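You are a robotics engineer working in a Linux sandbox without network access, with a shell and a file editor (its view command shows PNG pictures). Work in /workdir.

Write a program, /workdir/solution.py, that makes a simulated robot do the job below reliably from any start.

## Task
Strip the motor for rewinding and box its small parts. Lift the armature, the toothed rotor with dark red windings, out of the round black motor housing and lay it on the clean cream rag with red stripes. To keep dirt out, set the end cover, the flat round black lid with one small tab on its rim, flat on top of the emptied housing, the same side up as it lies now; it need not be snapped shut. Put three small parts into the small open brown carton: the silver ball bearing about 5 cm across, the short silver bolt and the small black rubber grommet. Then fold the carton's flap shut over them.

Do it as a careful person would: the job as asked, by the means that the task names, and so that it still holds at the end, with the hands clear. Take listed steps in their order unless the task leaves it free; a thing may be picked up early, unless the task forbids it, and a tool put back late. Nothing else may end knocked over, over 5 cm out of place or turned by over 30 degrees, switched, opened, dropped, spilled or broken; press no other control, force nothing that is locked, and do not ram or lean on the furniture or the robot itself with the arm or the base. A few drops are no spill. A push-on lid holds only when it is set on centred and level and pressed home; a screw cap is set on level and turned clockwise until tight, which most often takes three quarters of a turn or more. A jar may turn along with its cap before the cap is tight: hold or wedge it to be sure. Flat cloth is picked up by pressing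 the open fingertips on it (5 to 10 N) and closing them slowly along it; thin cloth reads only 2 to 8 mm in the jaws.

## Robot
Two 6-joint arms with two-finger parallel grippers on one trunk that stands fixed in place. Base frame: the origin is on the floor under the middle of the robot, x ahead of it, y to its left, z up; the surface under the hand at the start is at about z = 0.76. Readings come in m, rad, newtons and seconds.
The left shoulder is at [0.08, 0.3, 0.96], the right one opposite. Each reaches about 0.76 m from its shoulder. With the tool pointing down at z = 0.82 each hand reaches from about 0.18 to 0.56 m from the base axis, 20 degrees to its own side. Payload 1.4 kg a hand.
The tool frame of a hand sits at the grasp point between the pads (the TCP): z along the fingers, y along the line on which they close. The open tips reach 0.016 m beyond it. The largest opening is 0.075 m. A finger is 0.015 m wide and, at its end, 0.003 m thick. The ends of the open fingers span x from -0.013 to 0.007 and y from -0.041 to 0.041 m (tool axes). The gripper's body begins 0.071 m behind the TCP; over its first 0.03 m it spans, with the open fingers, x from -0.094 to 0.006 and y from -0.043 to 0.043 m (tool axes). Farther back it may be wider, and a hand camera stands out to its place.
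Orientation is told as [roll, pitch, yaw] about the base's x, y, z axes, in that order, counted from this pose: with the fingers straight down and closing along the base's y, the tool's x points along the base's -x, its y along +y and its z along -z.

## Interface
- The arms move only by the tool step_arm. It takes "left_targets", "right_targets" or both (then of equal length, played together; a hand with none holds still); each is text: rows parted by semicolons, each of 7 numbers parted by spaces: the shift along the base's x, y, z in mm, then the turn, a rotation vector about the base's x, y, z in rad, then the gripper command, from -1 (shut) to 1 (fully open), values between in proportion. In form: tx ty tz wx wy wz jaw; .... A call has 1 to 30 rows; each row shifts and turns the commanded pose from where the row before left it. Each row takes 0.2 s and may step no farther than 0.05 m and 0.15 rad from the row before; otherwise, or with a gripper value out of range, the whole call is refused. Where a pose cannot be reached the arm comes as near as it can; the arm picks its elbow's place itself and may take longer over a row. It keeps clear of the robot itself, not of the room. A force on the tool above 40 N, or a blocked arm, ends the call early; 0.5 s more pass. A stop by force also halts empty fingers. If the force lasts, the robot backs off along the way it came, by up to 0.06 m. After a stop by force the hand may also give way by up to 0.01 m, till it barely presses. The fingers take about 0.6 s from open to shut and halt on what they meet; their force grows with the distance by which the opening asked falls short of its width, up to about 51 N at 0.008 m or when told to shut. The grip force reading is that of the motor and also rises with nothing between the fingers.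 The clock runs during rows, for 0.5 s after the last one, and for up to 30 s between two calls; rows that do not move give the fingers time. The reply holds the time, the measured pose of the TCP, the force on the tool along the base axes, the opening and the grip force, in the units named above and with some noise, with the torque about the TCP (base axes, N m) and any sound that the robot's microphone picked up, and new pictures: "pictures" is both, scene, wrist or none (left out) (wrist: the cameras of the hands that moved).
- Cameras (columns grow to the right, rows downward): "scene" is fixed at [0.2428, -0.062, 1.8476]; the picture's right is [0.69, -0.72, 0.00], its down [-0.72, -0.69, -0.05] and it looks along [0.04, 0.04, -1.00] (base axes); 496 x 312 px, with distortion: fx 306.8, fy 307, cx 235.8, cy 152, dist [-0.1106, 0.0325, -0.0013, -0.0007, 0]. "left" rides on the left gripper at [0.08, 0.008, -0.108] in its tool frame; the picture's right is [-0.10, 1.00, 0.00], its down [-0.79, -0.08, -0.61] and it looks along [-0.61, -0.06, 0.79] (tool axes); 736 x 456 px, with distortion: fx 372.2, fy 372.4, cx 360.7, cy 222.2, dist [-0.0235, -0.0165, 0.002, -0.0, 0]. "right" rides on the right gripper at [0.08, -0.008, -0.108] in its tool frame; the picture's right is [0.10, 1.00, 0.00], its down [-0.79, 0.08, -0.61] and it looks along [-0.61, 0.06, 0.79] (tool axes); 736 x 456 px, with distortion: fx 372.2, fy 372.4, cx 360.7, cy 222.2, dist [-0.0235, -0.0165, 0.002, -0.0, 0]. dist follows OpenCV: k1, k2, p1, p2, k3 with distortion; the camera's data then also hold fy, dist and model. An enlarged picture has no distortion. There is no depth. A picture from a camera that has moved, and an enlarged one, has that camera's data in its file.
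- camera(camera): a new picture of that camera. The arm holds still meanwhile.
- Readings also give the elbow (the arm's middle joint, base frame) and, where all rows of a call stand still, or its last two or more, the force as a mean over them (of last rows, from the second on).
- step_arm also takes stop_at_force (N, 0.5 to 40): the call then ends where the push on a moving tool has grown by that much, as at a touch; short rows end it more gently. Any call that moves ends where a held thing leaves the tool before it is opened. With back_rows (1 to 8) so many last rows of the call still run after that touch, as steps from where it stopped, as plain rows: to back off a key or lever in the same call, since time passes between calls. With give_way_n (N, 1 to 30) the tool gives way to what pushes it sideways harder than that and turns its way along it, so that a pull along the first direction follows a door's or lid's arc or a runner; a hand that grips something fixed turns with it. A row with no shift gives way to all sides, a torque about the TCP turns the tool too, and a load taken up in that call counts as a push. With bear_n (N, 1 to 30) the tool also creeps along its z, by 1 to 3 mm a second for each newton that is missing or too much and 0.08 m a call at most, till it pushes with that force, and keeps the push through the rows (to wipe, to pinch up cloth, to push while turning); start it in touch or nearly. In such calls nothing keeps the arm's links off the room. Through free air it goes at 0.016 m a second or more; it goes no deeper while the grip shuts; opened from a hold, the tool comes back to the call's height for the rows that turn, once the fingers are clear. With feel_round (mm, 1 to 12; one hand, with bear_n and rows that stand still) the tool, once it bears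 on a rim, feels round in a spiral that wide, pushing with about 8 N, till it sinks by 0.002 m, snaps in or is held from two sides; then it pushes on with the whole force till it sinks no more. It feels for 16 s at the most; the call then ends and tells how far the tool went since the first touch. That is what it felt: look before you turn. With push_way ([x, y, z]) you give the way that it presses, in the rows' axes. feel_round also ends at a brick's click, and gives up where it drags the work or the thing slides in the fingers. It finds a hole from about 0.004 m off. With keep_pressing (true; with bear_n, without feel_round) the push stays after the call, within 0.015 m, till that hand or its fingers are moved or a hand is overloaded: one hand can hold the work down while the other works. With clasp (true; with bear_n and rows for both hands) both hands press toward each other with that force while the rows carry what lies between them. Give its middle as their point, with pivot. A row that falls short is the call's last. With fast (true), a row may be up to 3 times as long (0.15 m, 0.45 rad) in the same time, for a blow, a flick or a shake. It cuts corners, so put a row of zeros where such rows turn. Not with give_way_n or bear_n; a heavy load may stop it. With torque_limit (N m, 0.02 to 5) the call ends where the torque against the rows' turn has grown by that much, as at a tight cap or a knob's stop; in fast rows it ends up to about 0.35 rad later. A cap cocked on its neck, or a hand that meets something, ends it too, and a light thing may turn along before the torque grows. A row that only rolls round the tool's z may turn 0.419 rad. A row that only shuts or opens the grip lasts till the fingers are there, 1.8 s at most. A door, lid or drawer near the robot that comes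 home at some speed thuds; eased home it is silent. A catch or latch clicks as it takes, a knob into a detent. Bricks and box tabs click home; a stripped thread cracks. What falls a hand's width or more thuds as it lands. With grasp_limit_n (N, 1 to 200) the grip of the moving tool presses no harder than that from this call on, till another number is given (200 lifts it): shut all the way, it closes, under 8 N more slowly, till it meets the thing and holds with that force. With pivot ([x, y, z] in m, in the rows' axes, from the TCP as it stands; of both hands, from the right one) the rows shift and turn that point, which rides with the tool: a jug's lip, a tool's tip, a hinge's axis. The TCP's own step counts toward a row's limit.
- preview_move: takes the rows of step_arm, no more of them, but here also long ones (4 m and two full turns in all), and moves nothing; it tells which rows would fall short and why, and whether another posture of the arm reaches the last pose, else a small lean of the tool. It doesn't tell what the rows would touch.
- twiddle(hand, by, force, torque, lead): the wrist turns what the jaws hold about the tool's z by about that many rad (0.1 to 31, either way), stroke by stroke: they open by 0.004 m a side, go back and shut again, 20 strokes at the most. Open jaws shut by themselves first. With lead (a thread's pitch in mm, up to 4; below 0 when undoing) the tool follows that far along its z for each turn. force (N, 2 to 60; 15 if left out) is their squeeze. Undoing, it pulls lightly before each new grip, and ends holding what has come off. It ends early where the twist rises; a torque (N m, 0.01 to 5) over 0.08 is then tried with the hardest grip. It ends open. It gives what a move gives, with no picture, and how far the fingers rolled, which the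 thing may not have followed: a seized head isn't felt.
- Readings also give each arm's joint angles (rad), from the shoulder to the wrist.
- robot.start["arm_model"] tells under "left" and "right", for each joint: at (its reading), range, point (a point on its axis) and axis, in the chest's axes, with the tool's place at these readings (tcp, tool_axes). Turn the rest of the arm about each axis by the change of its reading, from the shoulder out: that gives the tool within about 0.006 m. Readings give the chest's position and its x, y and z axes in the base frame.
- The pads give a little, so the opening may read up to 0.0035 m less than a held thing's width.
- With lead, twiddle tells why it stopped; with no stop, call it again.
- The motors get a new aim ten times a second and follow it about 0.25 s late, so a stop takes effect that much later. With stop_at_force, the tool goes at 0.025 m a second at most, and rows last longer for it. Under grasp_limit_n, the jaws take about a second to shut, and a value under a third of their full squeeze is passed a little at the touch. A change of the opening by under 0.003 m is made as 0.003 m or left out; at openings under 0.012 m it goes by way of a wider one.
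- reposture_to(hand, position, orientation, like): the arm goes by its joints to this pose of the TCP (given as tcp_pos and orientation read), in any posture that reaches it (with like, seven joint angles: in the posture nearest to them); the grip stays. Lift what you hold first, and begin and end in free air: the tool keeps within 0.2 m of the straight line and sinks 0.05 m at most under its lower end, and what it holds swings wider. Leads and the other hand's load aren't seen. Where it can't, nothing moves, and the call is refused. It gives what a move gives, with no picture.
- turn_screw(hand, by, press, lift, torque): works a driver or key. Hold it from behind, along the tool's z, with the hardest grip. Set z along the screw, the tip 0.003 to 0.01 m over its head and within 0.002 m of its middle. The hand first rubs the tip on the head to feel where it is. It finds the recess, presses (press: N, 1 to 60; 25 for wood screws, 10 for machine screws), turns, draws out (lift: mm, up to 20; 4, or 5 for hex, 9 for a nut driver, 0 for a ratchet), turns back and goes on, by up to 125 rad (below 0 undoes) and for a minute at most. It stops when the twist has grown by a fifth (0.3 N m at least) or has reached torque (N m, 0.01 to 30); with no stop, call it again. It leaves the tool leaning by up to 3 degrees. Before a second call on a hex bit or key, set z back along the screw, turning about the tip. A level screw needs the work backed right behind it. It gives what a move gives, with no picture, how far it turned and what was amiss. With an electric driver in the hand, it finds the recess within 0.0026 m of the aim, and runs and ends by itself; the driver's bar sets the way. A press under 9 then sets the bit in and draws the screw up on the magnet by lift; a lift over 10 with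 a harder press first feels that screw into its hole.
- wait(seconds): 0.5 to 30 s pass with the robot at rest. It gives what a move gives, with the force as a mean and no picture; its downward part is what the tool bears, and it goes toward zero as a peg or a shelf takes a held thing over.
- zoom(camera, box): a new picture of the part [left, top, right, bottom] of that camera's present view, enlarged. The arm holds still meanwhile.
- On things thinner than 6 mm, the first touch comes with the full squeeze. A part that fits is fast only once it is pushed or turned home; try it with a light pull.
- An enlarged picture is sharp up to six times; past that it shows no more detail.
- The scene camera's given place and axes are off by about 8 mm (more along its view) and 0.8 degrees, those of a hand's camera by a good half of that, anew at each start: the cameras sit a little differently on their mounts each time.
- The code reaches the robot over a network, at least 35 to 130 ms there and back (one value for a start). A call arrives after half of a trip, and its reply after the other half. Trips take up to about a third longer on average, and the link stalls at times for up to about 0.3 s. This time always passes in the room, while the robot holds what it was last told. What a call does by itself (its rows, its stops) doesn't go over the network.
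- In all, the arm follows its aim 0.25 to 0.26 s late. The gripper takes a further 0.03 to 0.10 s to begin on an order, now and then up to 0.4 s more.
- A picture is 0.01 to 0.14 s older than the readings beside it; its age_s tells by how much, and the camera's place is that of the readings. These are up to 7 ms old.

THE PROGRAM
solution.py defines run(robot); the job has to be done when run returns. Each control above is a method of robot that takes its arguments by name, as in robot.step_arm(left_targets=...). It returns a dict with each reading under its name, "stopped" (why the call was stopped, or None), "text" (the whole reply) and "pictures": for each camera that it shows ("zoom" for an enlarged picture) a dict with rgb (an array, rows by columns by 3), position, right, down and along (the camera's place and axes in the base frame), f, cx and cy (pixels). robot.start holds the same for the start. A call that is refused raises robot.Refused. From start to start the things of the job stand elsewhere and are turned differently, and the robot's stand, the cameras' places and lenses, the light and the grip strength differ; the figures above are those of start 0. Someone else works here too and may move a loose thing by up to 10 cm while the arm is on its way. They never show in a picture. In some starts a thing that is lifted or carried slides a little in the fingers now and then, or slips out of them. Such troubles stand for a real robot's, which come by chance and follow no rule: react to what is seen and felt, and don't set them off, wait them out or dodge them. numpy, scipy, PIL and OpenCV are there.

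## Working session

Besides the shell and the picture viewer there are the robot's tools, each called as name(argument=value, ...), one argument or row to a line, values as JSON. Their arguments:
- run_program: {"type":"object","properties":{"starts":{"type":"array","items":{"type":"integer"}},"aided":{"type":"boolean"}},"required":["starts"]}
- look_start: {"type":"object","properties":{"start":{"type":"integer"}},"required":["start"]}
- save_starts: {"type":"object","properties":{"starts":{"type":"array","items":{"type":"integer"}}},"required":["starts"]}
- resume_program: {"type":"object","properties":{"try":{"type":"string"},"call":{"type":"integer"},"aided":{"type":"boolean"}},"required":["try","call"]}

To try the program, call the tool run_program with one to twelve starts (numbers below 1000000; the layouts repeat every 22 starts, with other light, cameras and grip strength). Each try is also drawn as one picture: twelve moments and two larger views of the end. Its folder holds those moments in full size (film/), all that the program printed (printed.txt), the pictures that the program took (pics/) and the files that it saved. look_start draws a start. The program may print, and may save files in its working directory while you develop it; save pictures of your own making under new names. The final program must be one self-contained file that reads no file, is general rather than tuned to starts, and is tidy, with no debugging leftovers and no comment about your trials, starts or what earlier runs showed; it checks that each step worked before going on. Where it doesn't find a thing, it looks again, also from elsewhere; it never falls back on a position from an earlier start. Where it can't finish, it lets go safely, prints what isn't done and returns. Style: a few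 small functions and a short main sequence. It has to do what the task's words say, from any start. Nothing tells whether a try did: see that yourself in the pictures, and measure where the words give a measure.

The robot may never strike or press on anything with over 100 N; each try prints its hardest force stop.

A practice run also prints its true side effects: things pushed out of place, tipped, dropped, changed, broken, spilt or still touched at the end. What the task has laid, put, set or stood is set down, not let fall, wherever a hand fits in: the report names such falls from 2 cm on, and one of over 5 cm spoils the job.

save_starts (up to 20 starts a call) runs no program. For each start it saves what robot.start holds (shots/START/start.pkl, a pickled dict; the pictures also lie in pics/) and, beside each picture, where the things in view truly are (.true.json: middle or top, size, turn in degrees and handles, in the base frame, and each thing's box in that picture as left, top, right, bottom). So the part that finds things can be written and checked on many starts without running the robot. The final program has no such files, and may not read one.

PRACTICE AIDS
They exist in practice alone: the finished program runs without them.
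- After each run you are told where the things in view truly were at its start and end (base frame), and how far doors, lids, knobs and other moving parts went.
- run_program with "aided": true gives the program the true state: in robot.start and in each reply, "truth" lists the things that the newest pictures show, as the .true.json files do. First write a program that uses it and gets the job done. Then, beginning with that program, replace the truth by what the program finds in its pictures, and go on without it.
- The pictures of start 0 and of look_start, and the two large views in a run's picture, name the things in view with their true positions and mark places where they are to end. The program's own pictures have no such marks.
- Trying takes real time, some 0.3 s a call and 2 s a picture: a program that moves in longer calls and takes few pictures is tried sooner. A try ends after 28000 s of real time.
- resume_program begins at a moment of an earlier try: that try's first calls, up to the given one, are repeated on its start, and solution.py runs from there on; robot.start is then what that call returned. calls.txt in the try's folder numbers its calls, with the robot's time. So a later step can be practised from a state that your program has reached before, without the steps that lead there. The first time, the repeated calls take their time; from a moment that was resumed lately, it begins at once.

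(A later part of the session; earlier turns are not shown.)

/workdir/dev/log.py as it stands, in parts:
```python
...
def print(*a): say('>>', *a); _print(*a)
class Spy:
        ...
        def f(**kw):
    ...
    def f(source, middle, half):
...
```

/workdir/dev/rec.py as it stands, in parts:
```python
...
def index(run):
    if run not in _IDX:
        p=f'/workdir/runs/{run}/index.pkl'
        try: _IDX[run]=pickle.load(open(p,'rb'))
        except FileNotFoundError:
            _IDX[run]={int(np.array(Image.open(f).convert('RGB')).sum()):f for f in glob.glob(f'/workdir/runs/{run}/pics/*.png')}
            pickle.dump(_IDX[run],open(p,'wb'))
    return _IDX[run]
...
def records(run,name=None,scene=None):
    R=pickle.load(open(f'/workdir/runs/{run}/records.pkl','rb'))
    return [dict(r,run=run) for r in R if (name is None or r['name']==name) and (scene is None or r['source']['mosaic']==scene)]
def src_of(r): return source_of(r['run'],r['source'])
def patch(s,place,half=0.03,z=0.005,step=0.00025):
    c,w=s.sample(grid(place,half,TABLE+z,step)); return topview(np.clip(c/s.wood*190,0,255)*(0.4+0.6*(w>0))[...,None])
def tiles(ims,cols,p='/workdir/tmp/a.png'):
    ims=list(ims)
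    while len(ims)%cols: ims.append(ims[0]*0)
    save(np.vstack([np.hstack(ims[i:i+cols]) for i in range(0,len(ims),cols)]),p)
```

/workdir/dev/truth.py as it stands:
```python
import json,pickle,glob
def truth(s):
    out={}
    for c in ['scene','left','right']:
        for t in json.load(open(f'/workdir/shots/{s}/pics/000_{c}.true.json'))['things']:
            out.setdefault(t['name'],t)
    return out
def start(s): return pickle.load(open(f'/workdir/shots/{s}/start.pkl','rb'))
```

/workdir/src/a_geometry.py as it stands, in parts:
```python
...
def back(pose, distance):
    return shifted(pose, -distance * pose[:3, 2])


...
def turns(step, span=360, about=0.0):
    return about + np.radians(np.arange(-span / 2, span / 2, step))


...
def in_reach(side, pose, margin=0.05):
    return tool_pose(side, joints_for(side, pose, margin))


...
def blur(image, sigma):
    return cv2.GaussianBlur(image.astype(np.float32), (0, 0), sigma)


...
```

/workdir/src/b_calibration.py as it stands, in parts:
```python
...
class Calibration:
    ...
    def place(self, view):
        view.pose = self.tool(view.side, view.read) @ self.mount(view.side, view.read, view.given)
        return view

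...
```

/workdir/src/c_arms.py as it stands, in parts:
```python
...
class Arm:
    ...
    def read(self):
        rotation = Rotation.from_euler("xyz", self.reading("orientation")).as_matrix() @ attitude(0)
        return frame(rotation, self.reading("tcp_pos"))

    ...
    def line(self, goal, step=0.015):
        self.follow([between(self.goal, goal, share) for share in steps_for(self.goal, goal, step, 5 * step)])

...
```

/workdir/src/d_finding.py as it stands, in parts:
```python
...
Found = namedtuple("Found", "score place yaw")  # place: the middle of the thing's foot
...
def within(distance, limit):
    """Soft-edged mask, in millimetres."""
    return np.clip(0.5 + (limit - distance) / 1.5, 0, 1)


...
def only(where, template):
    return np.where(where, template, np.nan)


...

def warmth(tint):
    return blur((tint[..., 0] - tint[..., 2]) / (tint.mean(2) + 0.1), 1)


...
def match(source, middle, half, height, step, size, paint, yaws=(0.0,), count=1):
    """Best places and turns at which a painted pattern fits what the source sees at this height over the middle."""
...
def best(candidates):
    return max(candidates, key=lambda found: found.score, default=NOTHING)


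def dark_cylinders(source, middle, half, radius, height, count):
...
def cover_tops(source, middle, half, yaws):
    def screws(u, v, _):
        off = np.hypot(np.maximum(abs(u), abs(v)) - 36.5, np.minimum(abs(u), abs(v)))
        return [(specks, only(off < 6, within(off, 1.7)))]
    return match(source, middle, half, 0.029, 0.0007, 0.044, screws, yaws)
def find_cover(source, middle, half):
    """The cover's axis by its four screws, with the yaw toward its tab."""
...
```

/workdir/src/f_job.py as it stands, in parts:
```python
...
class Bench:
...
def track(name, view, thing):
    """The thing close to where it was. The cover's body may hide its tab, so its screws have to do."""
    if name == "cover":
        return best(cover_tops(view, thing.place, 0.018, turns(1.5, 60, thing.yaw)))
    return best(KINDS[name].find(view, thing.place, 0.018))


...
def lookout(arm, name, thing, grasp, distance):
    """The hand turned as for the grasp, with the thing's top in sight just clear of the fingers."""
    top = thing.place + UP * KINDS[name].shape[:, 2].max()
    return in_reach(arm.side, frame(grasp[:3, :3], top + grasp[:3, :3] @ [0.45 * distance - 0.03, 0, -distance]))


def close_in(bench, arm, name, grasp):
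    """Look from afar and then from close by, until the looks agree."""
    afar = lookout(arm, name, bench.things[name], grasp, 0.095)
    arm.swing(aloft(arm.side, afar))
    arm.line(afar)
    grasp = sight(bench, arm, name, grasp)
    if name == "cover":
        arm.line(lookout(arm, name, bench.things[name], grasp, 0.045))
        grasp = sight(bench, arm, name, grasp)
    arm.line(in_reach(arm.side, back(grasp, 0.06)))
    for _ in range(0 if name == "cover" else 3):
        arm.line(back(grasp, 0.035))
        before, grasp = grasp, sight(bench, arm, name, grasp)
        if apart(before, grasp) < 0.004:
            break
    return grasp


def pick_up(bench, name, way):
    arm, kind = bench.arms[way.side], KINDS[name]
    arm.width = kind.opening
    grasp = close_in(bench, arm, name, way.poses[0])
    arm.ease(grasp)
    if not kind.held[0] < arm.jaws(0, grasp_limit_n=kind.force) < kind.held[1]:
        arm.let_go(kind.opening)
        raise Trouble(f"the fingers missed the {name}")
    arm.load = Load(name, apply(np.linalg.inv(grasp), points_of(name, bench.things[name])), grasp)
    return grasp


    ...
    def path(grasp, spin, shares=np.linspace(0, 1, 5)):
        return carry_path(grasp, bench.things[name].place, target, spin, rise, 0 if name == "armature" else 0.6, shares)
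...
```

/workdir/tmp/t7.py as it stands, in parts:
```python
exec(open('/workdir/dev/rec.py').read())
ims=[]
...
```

```bash
cd /workdir; cat dev/off.py; cat > tmp/c1.py <<'EOF'
exec(open('/workdir/dev/rec.py').read())
ims=[];raw=[]
for run in ['028_start%d'%i for i in range(6)]:
    R=records(run,'cover',False)[:2]
    for r in R:
        s=src_of(r); f=Found(*r['found'][0])
        im=patch(s,r['middle'],0.08,0.029,0.0005).astype(np.uint8).copy()
        cv2.putText(im,'%s %.2f'%(run[-1],f.score),(3,14),0,0.5,(255,0,0),1)
        ims.append(im); print(run,s.file,f.score,(f.place-r['middle'])*1000)
tiles(ims,4)
EOF
python3 tmp/c1.py
```

```text
import sys,json,glob,pickle,numpy as np,cv2
from PIL import Image
src=''.join(open(f).read() for f in sorted(glob.glob('/workdir/src/[a-z]_*.py')))
exec(src+open('/workdir/dev/dbg.py').read(),globals())
def load(p):
    p=p[:-4] if p.endswith('.png') else p
    d=json.load(open(p+'.json')); d['rgb']=np.array(Image.open(p+'.png').convert('RGB')); return View(d)
def save(im,p='/workdir/tmp/a.png'): Image.fromarray(np.clip(im,0,255).astype(np.uint8)).save(p)
def topview(im): return im[::-1,::-1]
def unpack(d):
    v=View.__new__(View); v.__dict__.update(d); v.free=np.ones(v.rgb.shape[:2],np.uint8); return v
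def data(run):
    D=pickle.load(open(f'/workdir/runs/{run}/data.pkl','rb'))
    D['mosaic']=Mosaic([unpack(d) for d in D['mosaic']],None)
    L=[]
    for n,side,read,d in D['looks']:
        v=unpack(d); v.side,v.read,v.name=side,read,n; L.append(v)
    D['looks']=L
    return D
sys.path.insert(0,'/workdir/dev'); from mont import mont
def wood_of(s):
    return wood_colour(s)
_data=data
def data(run):
    D=_data(run)
    for s in [D['mosaic']]+D['looks']: s.wood=wood_of(s)
    return D
from truth import truth
def raw_mosaic(run,n=30):
    fs=sorted(glob.glob(f'/workdir/runs/{run}/pics/*_zoom.png')); vs=[]; last=None
    p0=json.load(open(f'/workdir/runs/{run}/pics/000_scene.json'))['position']
    for f in fs:
        k=int(f.split('/')[-1][:3])
        if last is not None and k>last+1: break
        v=load(f)
        if np.allclose(v.given[:3,3],p0,atol=1e-3): vs.append(v); last=k
    m=Mosaic(vs,None); m.wood=wood_colour(m); return m
def caldata(run):
    D=pickle.load(open(f'/workdir/runs/{run}/cal.pkl','rb'))
    def un(d): v=View.__new__(View); v.__dict__.update(d); return v
    return Mosaic([un(d) for d in D['mosaic']],D['wood']),[un(d) for d in D['views']]
028_start0 /workdir/runs/028_start0/pics/124_left.png 0.7025060965626869 [1.64 1.99 0.  ]
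028_start0 /workdir/runs/028_start0/pics/126_left.png 0.7777373369197568 [ 0.93 -0.25  0.  ]
028_start1 /workdir/runs/028_start1/pics/136_left.png 0.5512989870459236 [1.42 1.18 0.  ]
028_start1 /workdir/runs/028_start1/pics/138_left.png 0.4999896873802029 [-13.3   -0.89   0.  ]
028_start2 /workdir/runs/028_start2/pics/135_left.png 0.48693189385201674 [ 2.77 13.86  0.  ]
028_start2 /workdir/runs/028_start2/pics/162_left.png 0.4893851409162417 [ 2.73 13.95  0.  ]
028_start3 /workdir/runs/028_start3/pics/126_left.png 0.6349782405949023 [-0.6   1.38  0.  ]
028_start3 /workdir/runs/028_start3/pics/129_left.png 0.5424661501128079 [-0.6  -0.37  0.  ]
028_start4 /workdir/runs/028_start4/pics/132_left.png 0.5214247073625154 [-3.03 -0.48  0.  ]
028_start4 /workdir/runs/028_start4/pics/134_left.png 0.5684009052799637 [2.22 1.98 0.  ]
028_start5 /workdir/runs/028_start5/pics/131_left.png 0.8600473935464357 [-0.66 -0.79  0.  ]
028_start5 /workdir/runs/028_start5/pics/133_left.png 0.836443975149678 [-0.04 -0.5   0.  ]
```

View /workdir/tmp/a.png

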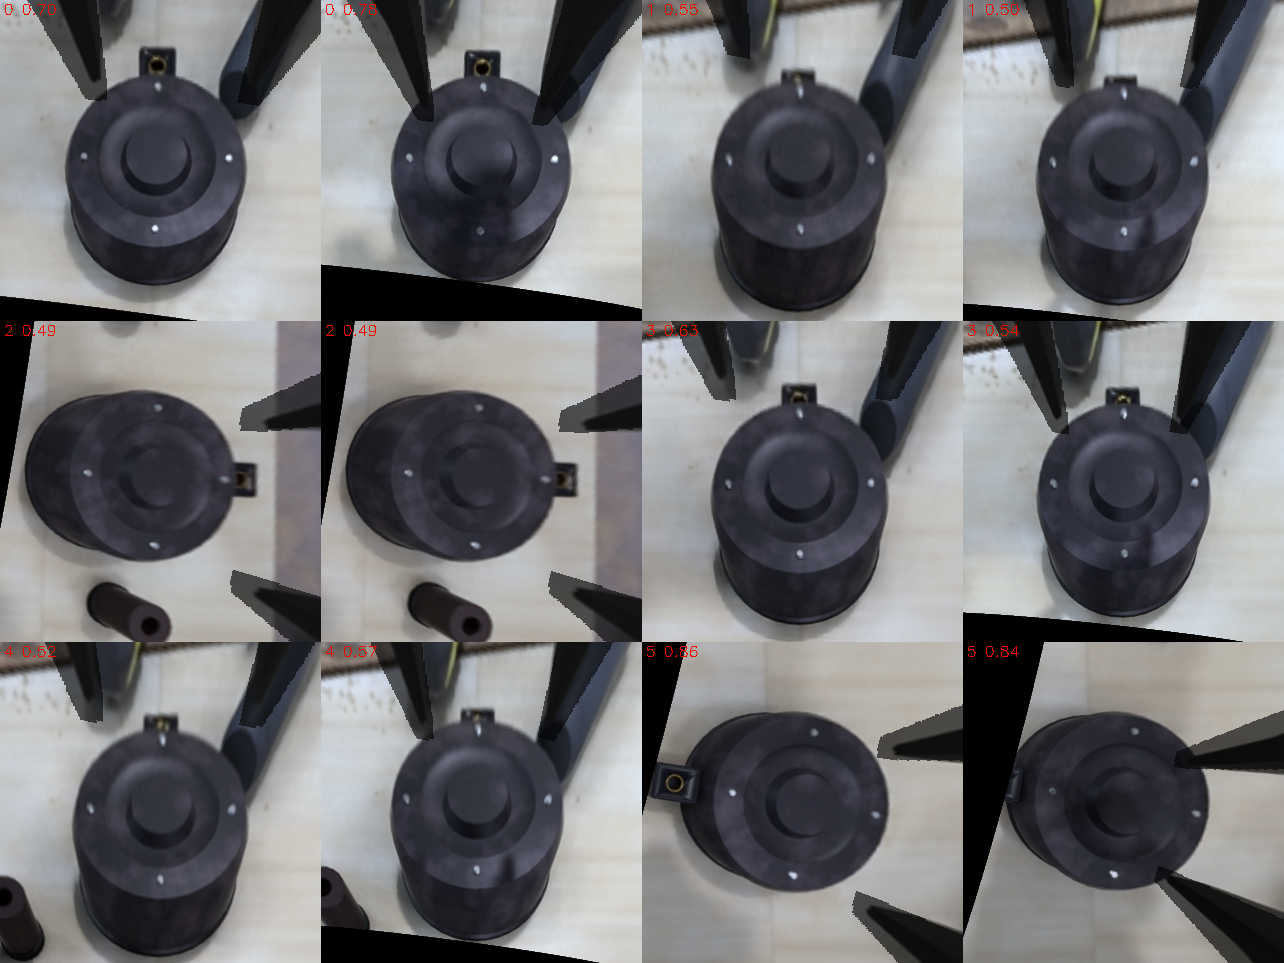

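```bash
cd /workdir; cat > tmp/c2.py <<'EOF'
exec(open('/workdir/dev/rec.py').read())
def sparks(tint):
    light=np.log(tint.mean(2)+0.1).astype(np.float32)
    ground=cv2.morphologyEx(light,cv2.MORPH_OPEN,np.ones((9,9)))
    return np.clip(blur((light-ground)*(ground<np.log(0.65)),1)/0.25,0,1)
def tops(source, middle, half, yaws,h=0.029,R=36.5,feat=sparks,rad=2):
    def screws(u, v, _):
        off = np.hypot(np.maximum(abs(u), abs(v)) - R, np.minimum(abs(u), abs(v)))
        return [(feat, only(off < 6, within(off, rad)))]
    return match(source, middle, half, h, 0.0007, 0.044, screws, yaws,count=2)
if __name__=='__main__':
  for run in ['028_start%d'%i for i in range(6)]+['023_start6','023_start13']:
    for r in records(run,'cover',False)[:2]:
        s=src_of(r); f=Found(*r['found'][0]); t=r['truth']['cover']; y=np.radians(t['yaw']+90)
        o=[]
        for h in (0.021,0.023,0.025,0.027,0.029,0.031):
            g=best(tops(s,r['middle'],0.018,turns(1.5,60,y),h)); o.append('%.2f(%.1f,%.1f)'%(g.score,*(g.place-r['middle'])[:2]*1000))
        print(run,' '.join(o),'%.1f'%np.degrees(g.yaw-y))
    for r in records(run,'cover',True)[:1]:
        s=src_of(r); f=Found(*r['found'][0]); print('   scene',[ '%.2f'%best(tops(s,f.place,0.012,turns(1.5,90),0.029,R)).score for R in (35,35.5,36,36.5,37,37.5)], '%.2f'%best(tops(s,f.place,0.012,turns(1.5,90),feat=specks,rad=1.7)).score)
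EOF
python3 tmp/c2.py
```

```text
028_start0 0.64(9.2,1.6) 0.69(7.3,1.7) 0.74(5.5,1.8) 0.74(3.6,1.9) 0.71(1.6,2.1) 0.61(-0.4,2.3) -1.5
028_start0 0.44(8.6,-0.8) 0.58(6.6,-0.7) 0.70(4.7,-0.6) 0.76(2.7,-0.4) 0.76(0.8,-0.3) 0.67(-1.1,-0.1) -1.5
   scene ['0.66', '0.79', '0.84', '0.83', '0.73', '0.60'] 0.89
028_start1 0.56(14.2,0.6) 0.62(10.8,0.7) 0.64(7.6,1.0) 0.63(4.9,1.2) 0.57(1.7,1.3) 0.48(-1.5,1.6) 0.0
028_start1 0.50(12.8,-1.3) 0.63(9.5,-0.9) 0.69(6.3,-0.6) 0.68(3.0,-0.4) 0.55(-0.5,-0.2) 0.40(-10.3,1.0) 28.5
   scene ['0.66', '0.70', '0.70', '0.66', '0.57', '0.47'] 0.73
028_start2 0.74(1.8,-7.7) 0.72(2.0,-5.4) 0.63(2.3,-2.9) 0.51(2.6,-0.4) 0.46(2.8,13.8) 0.00(-451.4,1.5) -270.0
028_start2 0.75(1.8,-7.7) 0.71(2.0,-5.3) 0.62(2.3,-2.8) 0.49(2.5,-0.3) 0.46(2.8,13.9) 0.00(-451.4,1.5) -270.0
   scene ['0.77', '0.78', '0.73', '0.63', '0.51', '0.37'] 0.56
028_start3 0.65(10.0,1.3) 0.72(7.3,1.3) 0.77(4.7,1.4) 0.74(2.0,1.5) 0.63(-0.9,1.6) 0.51(-4.0,1.7) 0.0
028_start3 0.55(10.6,-0.8) 0.66(7.7,-0.6) 0.72(4.8,-0.5) 0.67(2.0,-0.4) 0.55(-0.8,-0.3) 0.52(-2.2,-5.0) -30.0
   scene ['0.72', '0.79', '0.80', '0.75', '0.65', '0.52'] 0.76
028_start4 0.61(9.2,-1.0) 0.67(6.1,-0.8) 0.68(3.1,-0.7) 0.64(0.1,-0.6) 0.53(-2.8,-0.4) 0.42(-5.5,-0.3) -1.5
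028_start4 0.43(14.4,1.7) 0.58(11.2,1.8) 0.67(8.2,2.0) 0.68(5.3,2.0) 0.59(2.3,2.1) 0.45(13.9,16.5) 12.0
   scene ['0.63', '0.72', '0.76', '0.74', '0.68', '0.58'] 0.79
028_start5 0.59(-2.2,-7.7) 0.68(-1.9,-6.0) 0.76(-1.4,-4.2) 0.78(-1.1,-2.6) 0.78(-0.7,-0.9) 0.72(-0.4,0.9) 1.5
028_start5 0.46(5.8,-6.2) 0.53(-1.1,-5.8) 0.67(-0.8,-3.9) 0.76(-0.4,-2.3) 0.77(-0.1,-0.5) 0.69(0.2,1.2) 1.5
   scene ['0.69', '0.76', '0.79', '0.75', '0.65', '0.53'] 0.80Traceback (most recent call last):
  File "/workdir/tmp/c2.py", line 13, in <module>
    for r in records(run,'cover',False)[:2]:
             ~~~~~~~^^^^^^^^^^^^^^^^^^^
  File "<string>", line 18, in records
FileNotFoundError: [Errno 2] No such file or directory: '/workdir/runs/023_start6/records.pkl'
```

```bash
cd /workdir; cat dev/truth.py; python3 - <<'EOF'
import sys; sys.path.insert(0,'dev')
from truth import truth
for s in range(24):
    T=truth(s); print(s,*[(n.split()[-1][:4],[round(x*1000) for x in T[n]['size']]) for n in ('motor end cover','motor housing','old bearing','small open carton') if n in T], T['motor end cover']['yaw'], T['motor end cover']['centre'])
EOF
```

```text
import json,pickle,glob
def truth(s):
    out={}
    for c in ['scene','left','right']:
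        for t in json.load(open(f'/workdir/shots/{s}/pics/000_{c}.true.json'))['things']:
            out.setdefault(t['name'],t)
    return out
def start(s): return pickle.load(open(f'/workdir/shots/{s}/start.pkl','rb'))
0 ('cove', [97, 120, 29]) ('hous', [108, 113, 46]) ('bear', [52, 52, 15]) ('cart', [110, 85, 115]) -90.0 [0.471, 0.05, 0.774]
1 ('cove', [97, 120, 29]) ('hous', [108, 113, 46]) ('bear', [52, 52, 15]) ('cart', [110, 85, 115]) -90.0 [0.521, 0.0, 0.774]
2 ('cove', [97, 120, 29]) ('hous', [108, 113, 46]) ('bear', [52, 52, 15]) ('cart', [110, 85, 115]) 180.0 [0.461, 0.004, 0.774]
3 ('cove', [97, 120, 29]) ('hous', [108, 113, 46]) ('bear', [52, 52, 15]) ('cart', [110, 85, 115]) -90.0 [0.471, 0.0, 0.774]
4 ('cove', [97, 120, 29]) ('hous', [108, 113, 46]) ('bear', [52, 52, 15]) ('cart', [110, 85, 115]) -90.0 [0.571, 0.05, 0.774]
5 ('cove', [97, 120, 29]) ('hous', [108, 113, 46]) ('bear', [52, 52, 15]) ('cart', [110, 85, 115]) -10.0 [0.455, 0.065, 0.774]
6 ('cove', [97, 120, 29]) ('hous', [108, 113, 46]) ('bear', [52, 52, 15]) ('cart', [110, 85, 115]) -171.0 [0.438, 0.054, 0.774]
7 ('cove', [97, 120, 29]) ('hous', [108, 113, 46]) ('bear', [52, 52, 15]) ('cart', [110, 85, 115]) -90.0 [0.471, 0.05, 0.774]
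8 ('cove', [97, 120, 29]) ('hous', [108, 113, 46]) ('bear', [52, 52, 15]) ('cart', [110, 85, 115]) -90.0 [0.471, 0.05, 0.774]
9 ('cove', [97, 120, 29]) ('hous', [108, 113, 46]) ('bear', [52, 52, 15]) ('cart', [110, 85, 115]) -90.0 [0.521, 0.05, 0.774]
10 ('cove', [97, 120, 29]) ('hous', [108, 113, 46]) ('bear', [52, 52, 15]) ('cart', [110, 85, 115]) -90.0 [0.521, 0.05, 0.774]
11 ('cove', [97, 120, 29]) ('hous', [108, 113, 46]) ('bear', [52, 52, 15]) ('cart', [110, 85, 115]) -3.0 [0.396, 0.051, 0.774]
12 ('cove', [97, 120, 29]) ('hous', [108, 113, 46]) ('bear', [52, 52, 15]) ('cart', [110, 85, 115]) 3.0 [0.418, 0.065, 0.774]
13 ('cove', [97, 120, 29]) ('hous', [108, 113, 46]) ('bear', [52, 52, 15]) ('cart', [110, 85, 115]) -109.0 [0.373, -0.008, 0.774]
14 ('cove', [97, 120, 29]) ('hous', [108, 113, 46]) ('bear', [52, 52, 15]) ('cart', [110, 85, 115]) 161.0 [0.388, -0.007, 0.774]
15 ('cove', [97, 120, 29]) ('hous', [108, 113, 46]) ('bear', [52, 52, 15]) ('cart', [110, 85, 115]) -90.0 [0.471, 0.05, 0.774]
16 ('cove', [97, 120, 29]) ('hous', [108, 113, 46]) ('bear', [52, 52, 15]) ('cart', [110, 85, 115]) -14.0 [0.398, 0.071, 0.774]
17 ('cove', [97, 120, 29]) ('hous', [108, 113, 46]) ('bear', [52, 52, 15]) ('cart', [110, 85, 115]) -90.0 [0.471, 0.05, 0.774]
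18 ('cove', [97, 120, 29]) ('hous', [108, 113, 46]) ('bear', [52, 52, 15]) ('cart', [110, 85, 115]) -90.0 [0.521, 0.05, 0.774]
19 ('cove', [97, 120, 29]) ('hous', [108, 113, 46]) ('bear', [52, 52, 15]) ('cart', [110, 85, 115]) -90.0 [0.471, 0.05, 0.774]
20 ('cove', [97, 120, 29]) ('hous', [108, 113, 46]) ('bear', [52, 52, 15]) ('cart', [110, 85, 115]) -3.0 [0.416, 0.058, 0.774]
21 ('cove', [97, 120, 29]) ('hous', [108, 113, 46]) ('bear', [52, 52, 15]) ('cart', [110, 85, 115]) -90.0 [0.471, 0.0, 0.774]
22 ('cove', [97, 120, 29]) ('hous', [108, 113, 46]) ('bear', [52, 52, 15]) ('cart', [110, 85, 115]) -90.0 [0.471, 0.05, 0.774]
23 ('cove', [97, 120, 29]) ('hous', [108, 113, 46]) ('bear', [52, 52, 15]) ('cart', [110, 85, 115]) -90.0 [0.521, 0.0, 0.774]
```

```bash
cd /workdir; ls runs/*/records.pkl; cat > tmp/c3.py <<'EOF'
exec(open('/workdir/dev/rec.py').read())
def mk(sig,cap):
  def sparks(tint):
    light=np.log(tint.mean(2)+0.1).astype(np.float32)
    ground=cv2.morphologyEx(light,cv2.MORPH_OPEN,np.ones((9,9)))
    return np.clip(blur(np.minimum(light-ground,0.5)*(ground<np.log(0.65)),sig)/cap,0,1)
  return sparks
def tops(source, middle, half, yaws,h=0.029,R=35.5,feat=None,rad=2,out=7):
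    def screws(u, v, _):
        off = np.hypot(np.maximum(abs(u), abs(v)) - R, np.minimum(abs(u), abs(v)))
        return [(feat, only(off < out, within(off, rad)))]
    return match(source, middle, half, h, 0.0007, 0.044, screws, yaws,count=2)
cfg=[dict(feat=mk(1,0.25),rad=2),dict(feat=mk(1.5,0.15),rad=2.5),dict(feat=mk(2,0.1),rad=3,out=8),dict(feat=mk(2,0.15),rad=2.5,out=8)]
for run in [f.split('/')[-2] for f in sorted(glob.glob('/workdir/runs/*/records.pkl'))]:
    for r in records(run,'cover',False)[:2]:
        s=src_of(r); f=Found(*r['found'][0]); t=r['truth'].get('cover')
        if not t: continue
        y=np.radians(t['yaw']+90); o=[]
        for c in cfg:
            g=best(tops(s,r['middle'],0.018,turns(1.5,60,y),**c)); 
            g2=best(tops(s,r['middle'],0.018,[y+a for a in turns(1.5,60) if abs(a)>0.25],**c)); 
            o.append('%.2f(%.1f,%.1f,%.1f)/%.2f'%(g.score,*(g.place-r['middle'])[:2]*1000,np.degrees(g.yaw-y),g2.score))
        print(run,' '.join(o))
    for r in records(run,'cover',True)[:1]:
        s=src_of(r); f=Found(*r['found'][0]); print('   scene',[ '%.2f'%best(tops(s,f.place,0.012,turns(1.5,90),**c)).score for c in cfg])
EOF
python3 tmp/c3.py
```

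```text
runs/024_start0/records.pkl
runs/024_start1/records.pkl
runs/028_start0/records.pkl
runs/028_start1/records.pkl
runs/028_start2/records.pkl
runs/028_start3/records.pkl
runs/028_start4/records.pkl
runs/028_start5/records.pkl
024_start0 0.74(1.8,2.0,-1.5)/0.47 0.69(1.6,2.1,-1.5)/0.43 0.60(1.5,2.2,-1.5)/0.38 0.66(1.6,2.1,-1.5)/0.43
   scene ['0.80', '0.75', '0.66', '0.73']Traceback (most recent call last):
  File "/workdir/tmp/c3.py", line 16, in <module>
    s=src_of(r); f=Found(*r['found'][0]); t=r['truth'].get('cover')
                          ~~~~~~~~~~^^^
IndexError: list index out of range
```

```bash
cd /workdir; sed -i "s/s=src_of(r); f=Found(\*r\['found'\]\[0\]); t=r/s=src_of(r); t=r/; s#runs/\*/records#runs/028*/records#" tmp/c3.py; python3 tmp/c3.py
```

```text
028_start0 0.74(1.5,2.0,-1.5)/0.45 0.68(1.4,2.1,-1.5)/0.41 0.59(1.4,2.2,-1.5)/0.00 0.65(1.3,2.1,-1.5)/0.40
028_start0 0.74(0.7,-0.2,-1.5)/0.51 0.69(0.6,-0.2,-1.5)/0.46 0.59(0.4,-0.1,-1.5)/0.00 0.66(0.5,-0.2,-1.5)/0.44
   scene ['0.79', '0.75', '0.66', '0.73']
028_start1 0.65(1.1,1.3,0.0)/0.50 0.62(0.8,1.3,0.0)/0.48 0.56(0.3,1.3,0.0)/0.44 0.60(0.6,1.3,0.0)/0.47
028_start1 0.71(-0.6,-0.2,0.0)/0.44 0.65(-0.8,-0.1,0.0)/0.43 0.56(-1.3,-0.1,0.0)/0.43 0.63(-1.0,-0.1,0.0)/0.42
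   scene ['0.70', '0.57', '0.47', '0.57']
028_start2 0.62(2.7,2.2,-3.0)/0.44 0.62(2.7,2.3,-3.0)/0.44 0.57(2.8,2.6,-3.0)/0.43 0.61(2.8,2.5,-1.5)/0.44
028_start2 0.61(2.7,2.3,-3.0)/0.44 0.60(2.8,2.5,-3.0)/0.44 0.56(2.8,2.8,-3.0)/0.42 0.60(2.8,2.7,-3.0)/0.43
   scene ['0.79', '0.69', '0.58', '0.69']
028_start3 0.75(-0.9,1.5,0.0)/0.52 0.66(-1.1,1.6,0.0)/0.47 0.56(-1.3,1.7,0.0)/0.43 0.63(-1.3,1.6,0.0)/0.46
028_start3 0.67(-0.8,-0.3,0.0)/0.42 0.61(-0.9,-0.2,0.0)/0.40 0.54(-0.9,-0.2,0.0)/0.40 0.58(-0.9,-0.3,0.0)/0.39
   scene ['0.80', '0.71', '0.60', '0.70']
028_start4 0.65(-3.3,-0.4,0.0)/0.52 0.63(-3.4,-0.3,-1.5)/0.49 0.57(-3.6,-0.3,-1.5)/0.46 0.60(-3.4,-0.4,-1.5)/0.48
028_start4 0.68(1.8,2.1,0.0)/0.49 0.62(1.5,2.2,0.0)/0.44 0.55(1.2,2.3,0.0)/0.42 0.61(1.4,2.2,0.0)/0.43
   scene ['0.71', '0.63', '0.53', '0.64']
028_start5 0.76(-0.7,-0.6,1.5)/0.44 0.74(-0.7,-0.6,1.5)/0.42 0.71(-0.7,-0.6,1.5)/0.39 0.73(-0.6,-0.6,1.5)/0.39
028_start5 0.74(0.0,-0.3,1.5)/0.52 0.73(0.0,-0.3,1.5)/0.52 0.70(0.1,-0.2,1.5)/0.51 0.72(0.1,-0.3,1.5)/0.51
   scene ['0.76', '0.68', '0.57', '0.68']
```

```bash
cd /workdir; cat >> tmp/c3.py <<'EOF'
EOF
cat > tmp/c4.py <<'EOF'
exec(open('/workdir/tmp/c3.py').read().split('cfg=')[0])
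for run in [f.split('/')[-2] for f in sorted(glob.glob('/workdir/runs/028*/records.pkl'))]:
    for r in records(run,'cover',False)[:2]:
        s=src_of(r); t=r['truth'].get('cover')
        y=np.radians(t['yaw']+90); o=[]
        g=best(tops(s,r['middle'],0.018,turns(1.5,60,y),feat=mk(1,0.25)))
        for R in (45,46,47):
            d=best(dark_cylinders(s,r['middle'],0.018,R,29,1)); o.append('%.2f (%.1f,%.1f)'%(d.score,*(d.place-g.place)[:2]*1000))
        print(run,*o)
EOF
python3 tmp/c4.py
```

```text
028_start0 0.73 (-4.3,0.1) 0.72 (-4.6,0.0) 0.66 (-4.4,0.1)
028_start0 0.72 (-4.2,0.3) 0.73 (-4.3,0.2) 0.66 (-4.1,0.1)
028_start1 0.69 (-5.8,-0.1) 0.63 (-5.7,0.1) 0.58 (-7.2,2.2)
028_start1 0.68 (-3.7,0.2) 0.63 (-2.2,0.0) 0.57 (-1.0,0.2)
028_start2 0.72 (-0.4,2.9) 0.65 (-0.6,1.1) 0.53 (-0.9,-2.3)
028_start2 0.71 (-0.5,2.8) 0.65 (-0.7,1.0) 0.52 (-0.9,-2.6)
028_start3 0.73 (-4.3,-0.4) 0.67 (-4.4,-0.4) 0.60 (-3.2,-0.3)
028_start3 0.72 (-3.8,-0.1) 0.66 (-2.5,-0.1) 0.60 (-1.2,-0.1)
028_start4 0.70 (-4.8,-0.1) 0.64 (-5.2,0.4) 0.59 (-6.4,2.1)
028_start4 0.66 (-3.9,-0.2) 0.62 (-2.2,-0.3) 0.56 (-1.1,-0.2)
028_start5 0.00 (-454.3,-59.7) 0.00 (-454.3,-59.7) 0.00 (-454.3,-59.7)
028_start5 0.00 (-454.3,-59.2) 0.00 (-454.3,-59.2) 0.00 (-454.3,-59.2)
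```

```bash
cd /workdir; python3 - <<'EOF'
import re
p='src/d_finding.py'; s=open(p).read()
s=s.replace('''def warmth(tint):''','''def sparks(tint):
    """Small bright spots on a dark ground."""
    light = np.log(tint.mean(2) + 0.1).astype(np.float32)
    ground = cv2.morphologyEx(light, cv2.MORPH_OPEN, np.ones((9, 9)))
    return np.clip(blur(np.minimum(light - ground, 0.5) * (ground < -0.43), 1) / 0.25, 0, 1)


def warmth(tint):''')
s=s.replace('''- 36.5, np.minimum(abs(u), abs(v)))
        return [(specks, only(off < 6, within(off, 1.7)))]''','''- 35.6, np.minimum(abs(u), abs(v)))
        return [(sparks, only(off < 7, within(off, 2)))]''')
open(p,'w').write(s)
p='src/f_job.py'; s=open(p).read()
s=s.replace("thing.place, 0.018, turns(1.5, 60, thing.yaw)))","thing.place, 0.014, turns(1.5, 24, thing.yaw)))")
old=s[s.index('    if name == "cover":\n        arm.line(lookout'):s.index('        before, grasp = grasp, sight')]
s=s.replace(old,'''    if name != "cover":
        arm.line(in_reach(arm.side, back(grasp, 0.06)))
    for _ in range(3):
        arm.line(lookout(arm, name, bench.things[name], grasp, 0.045) if name == "cover" else back(grasp, 0.035))
''')
s=s.replace('''    grasp = close_in(bench, arm, name, way.poses[0])
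''','''    grasp = close_in(bench, arm, name, way.poses[0])
    if name == "cover":
        arm.line(in_reach(arm.side, back(grasp, 0.06)))
''')
open(p,'w').write(s)
EOF
cat > tmp/c5.py <<'EOF'
exec(open('/workdir/dev/rec.py').read())
for run in [f.split('/')[-2] for f in sorted(glob.glob('/workdir/runs/028*/records.pkl'))]:
    R=records(run,'cover',True); o=[]
    for r in R[:5]:
        s=src_of(r); F=sorted(find_cover(s,r['middle'],r['half']),key=lambda f:-f.score)
        o.append('/'.join('%.2f'%f.score for f in F[:2])+'(%d,%d,%d)'%(*F[0].place[:2]*1000,np.degrees(F[0].yaw)) if F else 'none')
    print(run,*o)
EOF
python3 tmp/c5.py; for i in 0 3 4; do echo == $i; grep -v scene runs/028_start$i/log.txt | cut -c1-170 | sed -n '12,200p'; done
```

```text
028_start0 0.80(446,41,-1) 0.79(446,41,-1) 0.68(418,224,-31) 0.69(418,224,-31) 0.69(418,224,-31)
028_start1 0.70(501,-3,0) 0.69(501,-2,0) 0.67(494,-3,-7) 0.69(494,-3,-7) 0.69(494,-3,-7)
028_start2 0.72(451,-1,-93) 0.71(451,-1,-93) 0.71(451,-1,-93) 0.71(451,-1,-93) 0.71(451,-1,-93)
028_start3 0.78(447,-4,0) 0.69(447,-4,0) 0.73(440,-1,-7) 0.64(417,176,-7) 0.64(417,176,-7)
028_start4 0.70(556,45,-1) 0.71(556,45,0) 0.77(519,227,0) 0.77(519,227,0) 0.77(519,227,0)
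028_start5 0.77(454,60,81) 0.74(454,60,81) 0.65(479,238,111) 0.65(479,238,111) 0.65(479,238,111)
== 0
[102  158] way left cost 0.84 slope 0.35 detail -0.524 joints [-0.54  0.99  1.14  0.7   0.17 -0.49]
[102  158] PICK cover
[105  172]    left cover 0.70 [2 2] 0
[107  175]    left cover 0.78 [1 0] 0
[111  181] jaws 0 -> 0.0197 51.3 miss [ 1.3 -0.9  0.9] [-0. -0. -0.]
[116  188]    ~ cover [471, 50, 774, -91.0, 0, 0] -> [436, 225, 845, -120.0, 0, None]
[123  194] touch True [1.8 0.3 1.4]
[124  196] jaws 0.042 -> 0.0417 0.1 miss [-0.1  0.1  0. ] [-0.   0.1  0.1]
[128  204]    ~ cover [436, 225, 845, -120.0, 0, None] -> [438, 226, 820, -121.0, 0, None]
[138  204] == STEP 2 put the bearing, the bolt and the grommet into the carton
[139  204] way right cost 0.38 slope 0.55 detail None joints [ 1.09  1.1   0.97  0.61  0.32 -0.58]
[139  204] PICK bearing
[143  220]    right bearing 0.80 [-5  2] 0
[146  223]    right bearing 0.62 [-2  2] 0
[149  227] jaws 0 -> 0.0173 51.2 miss [2.3 1.1 1.7] [ 0.5 -0.4 -0.2]
[150  227]    ~ bearing [323, 235, 767, 167.0, 0, 0] -> [322, 240, 768, 169.0, 0, None]
[153  232] way right cost 0.80 slope 0.28 detail None joints [0.38 0.01 1.99 0.9  0.15 0.23]
[155  236]    ~ bearing [322, 240, 768, 169.0, 0, None] -> [334, -164, 924, 81.0, 23, None]
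[155  236]    right carton 0.60 [0 9] 1
[162  247]    ~ bearing [334, -164, 924, 81.0, 23, None] -> [322, -172, 810, 81.0, 22, None]
[163  248] jaws 0.0232 -> 0.0231 0.1 miss [-1.2 -0.6 -1.3] [-0.2  0.2  0.1]
[170  258]    ~ bearing [322, -172, 810, 81.0, 22, None] -> [320, -167, 771, 70.0, 0, None]
[180  258]    boxed? bearing Found(score=0.5677153651578806, place=array([ 0.3 , -0.17,  0.76]), yaw=0.0)
[181  258] way right cost 0.14 slope 0.35 detail None joints [ 1.05  1.07  1.    0.82  0.24 -0.75]
[181  258] PICK bolt
[185  273]    right bolt 0.83 [-4  3] 0
[188  277]    ~ bolt [324, 165, 764, -77.0, 8, 0] -> [300, 229, 764, -72.0, 8, None]
[188  277]    right bolt 0.29 [2 9] -97
[188  277] >> Setback: the bolt is not where it was.
[203  288]    boxed? bearing Found(score=0.5664375489231953, place=array([ 0.3 , -0.17,  0.76]), yaw=0.0)
[204  288] way right cost 0.78 slope 0.50 detail None joints [ 1.11  1.18  0.81  0.76  0.32 -0.66]
[204  288] PICK bolt
[208  308]    right bolt 0.88 [-5  3] 0
[211  311]    right bolt 0.81 [0 3] 0
[214  316] jaws 0 -> 0.009 50.7 miss [ 2.3 -0.   2.6] [ 0.4 -0.2 -0.3]
[218  320] way right cost 0.70 slope 0.20 detail None joints [ 0.44  0.07  1.97  0.91 -0.06  0.29]
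[220  325]    ~ bolt [300, 229, 764, -68.0, 8, 0] -> [328, -167, 930, -166.0, 8, None]
[220  325]    right carton 0.49 [4 7] 0
[228  336]    ~ bolt [328, -167, 930, -166.0, 8, None] -> [302, -175, 801, -166.0, 9, None]
[229  338] jaws 0.015 -> 0.0151 0.1 miss [-1.7 -1.7 -2.8] [-0.4  0.3  0.1]
[238  350]    ~ bolt [302, -175, 801, -166.0, 9, None] -> [287, -161, 773, -27.0, 90, None]
[248  350]    boxed? bearing Found(score=0.5681682666026899, place=array([ 0.3 , -0.17,  0.76]), yaw=0.0)
[249  350] way right cost 0.05 slope 0.00 detail None joints [1.09 0.85 1.41 0.88 0.   1.44]
[249  350] PICK grommet
[252  366]    right grommet 0.86 [-3  0] 0
[255  369]    right grommet 0.81 [1 0] 0
[258  374] jaws 0 -> 0.0218 17.5 miss [-0.7 -1.1 -1.7] [-0.3  0.   0.1]
[262  378] way right cost 1.08 slope 0.40 detail None joints [ 0.5  -0.13  2.15  0.76 -0.19  0.47]
[264  382]    ~ grommet [238, 114, 771, -132.0, 0, 0] -> [332, -167, 934, -110.0, 23, None]
[264  382]    right carton 0.54 [ 7 -5] 0
[270  392]    ~ grommet [332, -167, 934, -110.0, 23, None] -> [337, -170, 826, -110.0, 23, None]
[271  393] jaws 0.0278 -> 0.0279 0.0 miss [-0.6 -1.7 -1.8] [-0.2  0.2  0.1]
[279  404]    ~ grommet [337, -170, 826, -110.0, 23, None] -> [366, -192, 777, 100.0, 90, None]
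[289  404]    boxed? bearing Found(score=0.5599750853229418, place=array([ 0.3 , -0.17,  0.76]), yaw=0.0)
[289  404]    boxed? bolt Found(score=np.float32(0.46342117), place=array([ 0.15, -0.15,  0.76]), yaw=np.float64(-2.2252947962927703))
[289  404] == STEP 3 fold the flap shut
[290  404] way left cost 0.05 slope 1.00 detail -0.0 joints [-0.73  0.54  2.22 -0.49 -0.56 -1.15]
[297  434]    ! heard: thud
[302  443]    ~ flap [325, -104, 881, None, 0, 11.7] -> [333, -153, 876, None, None, 180.0]
[312  443] fold 180.0 0.7424105926654342
[312  443] >> The job is done.
[312  443] >> cpu 90
== 3
[106  158] way left cost 0.62 slope 0.50 detail 0.0 joints [-0.64  1.    1.16  0.57  0.29 -0.58]
[106  158] PICK cover
[109  171]    left cover 0.63 [-1  1] 0
[111  174]    left cover 0.54 [-1  0] 0
[116  181] jaws 0 -> 0.0196 58.6 miss [ 2.1 -0.1  0.1] [-0.1 -0.1 -0.2]
[120  186]    ! STOP stopped in row 1 (left hand): the held thing left the tool; the commanded pose is now the measured one
[120  186] >> Setback: the left arm stopped: stopped in row 1 (left hand): the held thing left the tool; the commanded pose is now the measured one.
[121  187] jaws 0 -> 0.0 44.5 miss [ 0.2  0.1 -0. ] [-0.  0. -0.]
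[122  189] jaws 0.012 -> 0.0121 0.1 miss [0.3 0.2 0.1] [-0.  0. -0.]
[126  197]    ~ cover [471, 0, 774, -90.0, 0, 0] -> [465, 1, 774, -97.0, 0, None]
[138  197] way left cost 1.81 slope 0.35 detail 0.0 joints [-0.63  1.1   0.93  0.8   0.16 -0.47]
[138  197] PICK cover
[141  210]    left cover 0.61 [-2  0] 0
[143  213]    left cover 0.64 [1 1] 0
[148  220] jaws 0 -> 0.0196 57.6 miss [ 2.6 -1.1  0.1] [-0.5 -0.3 -0.2]
[153  227]    ~ cover [465, 1, 774, -98.0, 0, 0] -> [440, 177, 845, -98.0, 0, None]
[159  233] touch True [ 0.4 -2.5 -0.4]
[160  235] jaws 0.042 -> 0.0416 0.2 miss [-0.3 -0.3  0.9] [-0.  -0.1 -0.1]
[164  243]    ~ cover [440, 177, 845, -98.0, 0, None] -> [440, 179, 820, -98.0, 0, None]
[175  243] == STEP 2 put the bearing, the bolt and the grommet into the carton
[176  243] way right cost 0.37 slope 0.55 detail None joints [ 1.1   1.1   0.99  0.6   0.32 -0.58]
[176  243] PICK bearing
[180  259]    right bearing 0.81 [-2  4] 0
[183  262]    right bearing 0.67 [-5  3] 0
[185  264]    right bearing 0.67 [ 1 -1] 0
[192  271] jaws 0 -> 0.0121 58.4 miss [-1.   1.3 11.8] [ 0.9 -0.2  0.4]
[193  271]    ~ bearing [286, 226, 767, 50.0, 0, 0] -> [285, 233, 768, 31.0, 0, None]
[196  275] way right cost 0.80 slope 0.28 detail None joints [ 0.23  0.05  1.96  0.86 -0.06 -0.55]
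[198  280]    ~ bearing [285, 233, 768, 31.0, 0, None] -> [361, -247, 916, -27.0, 22, None]
[198  280]    right carton 0.50 [4 5] -2
[208  292]    ~ bearing [361, -247, 916, -27.0, 22, None] -> [354, -255, 798, -27.0, 22, None]
[209  294] jaws 0.018099999999999998 -> 0.0182 0.1 miss [-0.3 -0.4 -1.6] [-0.1  0.4  0.1]
[217  305]    ~ bearing [354, -255, 798, -27.0, 22, None] -> [354, -257, 771, -20.0, 0, None]
[229  305] way right cost 0.16 slope 0.20 detail None joints [ 1.12  0.69  1.71  0.57  0.11 -0.57]
[229  305] PICK bolt
[233  320]    right bolt 0.73 [-1  2] 0
[236  324]    right bolt 0.67 [-2  2] 0
[239  328] jaws 0 -> 0.009 58.0 miss [-1.   2.3  2.7] [ 0.4 -0.4  0.3]
[240  328]    ~ bolt [249, 70, 764, 98.0, 8, 0] -> [247, 73, 764, 92.0, 7, None]
[243  332] way right cost 0.80 slope 0.20 detail None joints [ 0.19  0.11  1.93  0.93  0.11 -0.6 ]
[245  336]    ~ bolt [247, 73, 764, 92.0, 7, None] -> [366, -239, 929, 41.0, 7, None]
[245  336]    right carton 0.46 [-3  1] 180
[254  348]    ~ bolt [366, -239, 929, 41.0, 7, None] -> [355, -257, 804, 41.0, 7, None]
[255  349] jaws 0.015 -> 0.0151 0.1 miss [-1.2 -0.5 -1.5] [-0.1  0.2 -0.1]
[264  362]    ~ bolt [355, -257, 804, 41.0, 7, None] -> [355, -256, 768, 40.0, 8, None]
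[276  362] way right cost 0.00 slope 0.00 detail None joints [0.68 0.42 2.16 0.56 0.   1.38]
[276  362] PICK grommet
[279  377]    right grommet 0.87 [0 1] 0
[282  380]    right grommet 0.73 [ 2 -1] 0
[285  385] jaws 0 -> 0.0221 17.4 miss [-0.7 -1.1 -1.2] [-0.2  0.4  0.2]
[289  389] way right cost 1.18 slope 0.40 detail None joints [ 0.13 -0.06  2.1   0.75  0.19 -0.48]
[291  394]    ~ grommet [279, -74, 771, 36.0, 0, 0] -> [365, -243, 937, 107.0, 23, None]
[291  394]    right carton 0.52 [1 4] 0
[300  405]    ~ grommet [365, -243, 937, 107.0, 23, None] -> [373, -242, 831, 107.0, 22, None]
[301  407] jaws 0.027999999999999997 -> 0.0284 0.0 miss [-0.8 -0.2 -1.4] [0.1 0.2 0.2]
[309  418]    ~ grommet [373, -242, 831, 107.0, 22, None] -> [396, -225, 776, 130.0, 90, None]
[320  418] == STEP 3 fold the flap shut
[321  418] way right cost 0.87 slope 1.00 detail 0.03 joints [-0.56  0.41  2.31  0.12  0.97  0.37]
[328  445]    ! heard: thud
[333  452]    ~ flap [416, -287, 881, None, 0, 11.7] -> [382, -252, 876, None, None, 180.0]
[344  452] fold 180.0 0.6315535649208427
[344  452] >> The job is done.
[344  452] >> cpu 83
== 4
[108  156] == STEP 1 set the cover on the housing
[109  156] way left cost 1.43 slope 0.60 detail 0.0 joints [-0.47  1.29  0.63  0.67  0.24 -0.37]
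[109  156] PICK cover
[112  170]    left cover 0.52 [-3  0] 1
[114  172]    left cover 0.57 [2 2] 0
[118  179] jaws 0 -> 0.0196 57.5 miss [ 0.5 -0.4  0.5] [0.2 0.1 0.2]
[125  188]    ~ cover [571, 50, 774, -90.0, 0, 0] -> [532, 233, 844, -90.0, 0, None]
[130  193] touch True [0.2 0.  1.5]
[131  195] jaws 0.042 -> 0.0417 0.1 miss [-0.1  0.   0.5] [-0. -0. -0.]
[135  203]    ~ cover [532, 233, 844, -90.0, 0, None] -> [532, 232, 820, -90.0, 0, None]
[150  203] == STEP 2 put the bearing, the bolt and the grommet into the carton
[150  203] way NONE
[151  203] way left cost 0.00 slope 0.00 detail 0.0 joints [-0.19  0.45  2.14  0.55  0.    1.56]
[151  203] PICK bearing
[155  219]    left bearing 0.78 [1 1] 0
[158  222]    left bearing 0.63 [-1  1] 0
[161  226] jaws 0 -> 0.0178 57.0 miss [3.2 0.2 3.1] [ 0.4 -1.   0.1]
[167  233]    ~ bearing [397, 284, 767, -41.0, 0, 0] -> [383, 62, 793, -41.0, 2, None]
[171  237] touch True [0.6 0.3 5. ]
[172  237]    ~ bearing [383, 62, 793, -41.0, 2, None] -> [384, 61, 768, -40.0, 2, None]
[173  240] jaws 0.03 -> 0.0295 0.0 miss [-0.1  0.2  0.8] [-0.1  0.1  0.2]
[194  251] way right cost 0.00 slope 0.00 detail None joints [0.75 0.93 1.27 0.94 0.   1.44]
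[194  251] PICK bearing
[197  266]    right bearing 0.65 [ 1 -1] 0
[200  269]    right bearing 0.53 [0 0] 0
[203  273] jaws 0 -> 0.0169 57.0 miss [2.3 2.9 6.3] [ 1.2 -0.2  0.1]
[204  273]    ~ bearing [384, 61, 768, -40.0, 2, 0] -> [387, 61, 768, -46.0, 0, None]
[207  277] way right cost 0.80 slope 0.28 detail None joints [ 0.53  0.22  1.78  0.95  0.21 -1.59]
[209  284]    ~ bearing [387, 61, 768, -46.0, 0, None] -> [376, -122, 919, 119.0, 13, None]
[209  284]    right carton 0.56 [3 2] 2
[218  297]    ~ bearing [376, -122, 919, 119.0, 13, None] -> [383, -138, 803, 119.0, 14, None]
[219  298] jaws 0.0225 -> 0.0223 0.1 miss [ 0.6 -1.4 -0.5] [-0.1 -0.2 -0.2]
[229  314]    ~ bearing [383, -138, 803, 119.0, 14, None] -> [383, -139, 771, 118.0, 0, None]
[244  314] way NONE
[245  314] way left cost 0.04 slope 0.00 detail 0.0 joints [-0.34  0.63  1.84  0.67  0.    0.18]
[245  314] PICK bolt
[248  327]    left bolt 0.74 [0 1] 7
[251  330]    left bolt 0.75 [ 0 -1] 0
[254  335] jaws 0 -> 0.0092 57.0 miss [-0.6  0.3 -0.7] [-0.1  0.1 -0. ]
[259  339]    ~ bolt [381, 197, 764, -29.0, 8, 0] -> [388, 61, 789, -30.0, 8, None]
[264  345] touch True [0.4 1.  0.1]
[265  345]    ~ bolt [388, 61, 789, -30.0, 8, None] -> [388, 62, 764, -31.0, 8, None]
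[266  347] jaws 0.028 -> 0.0283 0.1 miss [0.9 1.5 1.2] [ 0.4 -0.3 -0.2]
[286  356] way right cost 0.00 slope 0.00 detail None joints [ 0.94  0.98  1.19  0.97  0.   -1.68]
[286  356] PICK bolt
[290  374]    right bolt 0.83 [ 1 -1] 0
[293  377]    right bolt 0.85 [-2  2] 0
[296  382] jaws 0 -> 0.0092 56.5 miss [-0.6 -0.5  0.7] [-0.  -0.1 -0. ]
[300  386] way right cost 0.70 slope 0.20 detail None joints [ 0.48  0.33  1.65  1.14 -0.2   1.48]
[303  395]    ~ bolt [388, 62, 764, -28.0, 8, 0] -> [373, -119, 929, 125.0, 20, None]
[303  395]    right carton 0.50 [-1 -7] 0
[310  406]    ~ bolt [373, -119, 929, 125.0, 20, None] -> [359, -101, 799, 124.0, 21, None]
[311  407] jaws 0.0152 -> 0.0151 0.0 miss [-0.5  0.4 -1.6] [-0.1 -0.1  0.2]
[320  420]    ~ bolt [359, -101, 799, 124.0, 21, None] -> [360, -101, 768, 125.0, 8, None]
[335  420]    boxed? bearing Found(score=0.450137504620666, place=array([ 0.38, -0.14,  0.76]), yaw=0.0)
[335  420] way NONE
[336  420] way left cost 0.04 slope 0.20 detail 0.0 joints [-0.37  1.01  1.08  0.95 -0.17  1.02]
[336  420] PICK grommet
[339  437]    left grommet 0.87 [-1  2] 0
[342  440]    left grommet 0.73 [-1 -1] 0
[348  448] jaws 0 -> 0.0231 16.0 miss [ 0.  -0.6 -0.4] [-0.1 -0.1 -0.3]
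[354  453]    ~ grommet [521, 133, 771, -173.0, 0, 0] -> [387, 62, 798, -172.0, 0, None]
[360  459] touch True [-0.2 -0.7 -0.2]
[361  459]    ~ grommet [387, 62, 798, -172.0, 0, None] -> [388, 61, 771, -172.0, 0, None]
[362  461] jaws 0.044 -> 0.0441 0.1 miss [-0.1 -0.1  0.2] [-0. -0.  0.]
[381  471]    boxed? bearing Found(score=0.45101250829920514, place=array([ 0.38, -0.14,  0.76]), yaw=0.0)
[382  471] way right cost 0.00 slope 0.00 detail None joints [0.74 1.03 1.07 1.04 0.   1.44]
[382  471] PICK grommet
[385  488]    right grommet 0.87 [ 0 -1] 0
[388  491]    right grommet 0.86 [1 0] 0
[391  496] jaws 0 -> 0.0232 16.4 miss [-0.6  0.1 -3.4] [-0.   0.3  0.2]
[395  501] way right cost 1.11 slope 0.00 detail None joints [ 0.63  0.33  1.65  1.16  0.   -1.51]
[397  508]    ~ grommet [388, 61, 771, -172.0, 0, 0] -> [375, -122, 934, -10.0, 1, None]
[397  508]    right carton 0.51 [-2 -5] 0
[403  517]    ~ grommet [375, -122, 934, -10.0, 1, None] -> [388, -144, 830, -10.0, 1, None]
[404  519] jaws 0.029199999999999997 -> 0.0293 0.0 miss [-0.7 -0.8 -2.2] [0.1 0.1 0.1]
[413  534]    ~ grommet [388, -144, 830, -10.0, 1, None] -> [388, -144, 790, -10.0, 0, None]
[428  534] == STEP 3 fold the flap shut
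[429  534] way right cost 1.38 slope 1.00 detail -0.024 joints [-0.1   0.63  1.94  0.98  0.94 -0.48]
[436  563]    ! heard: thud
[441  572]    ~ carton [380, -122, 817, 123.0, 0, 0] -> [377, -123, 817, 122.0, 0, None]
[441  572]    ~ flap [325, -160, 881, None, 0, 11.7] -> [363, -132, 876, None, None, 180.0]
[456  572] fold 180.0 0.7165445050754581
[456  572] >> The job is done.
[456  572] >> cpu 96
```

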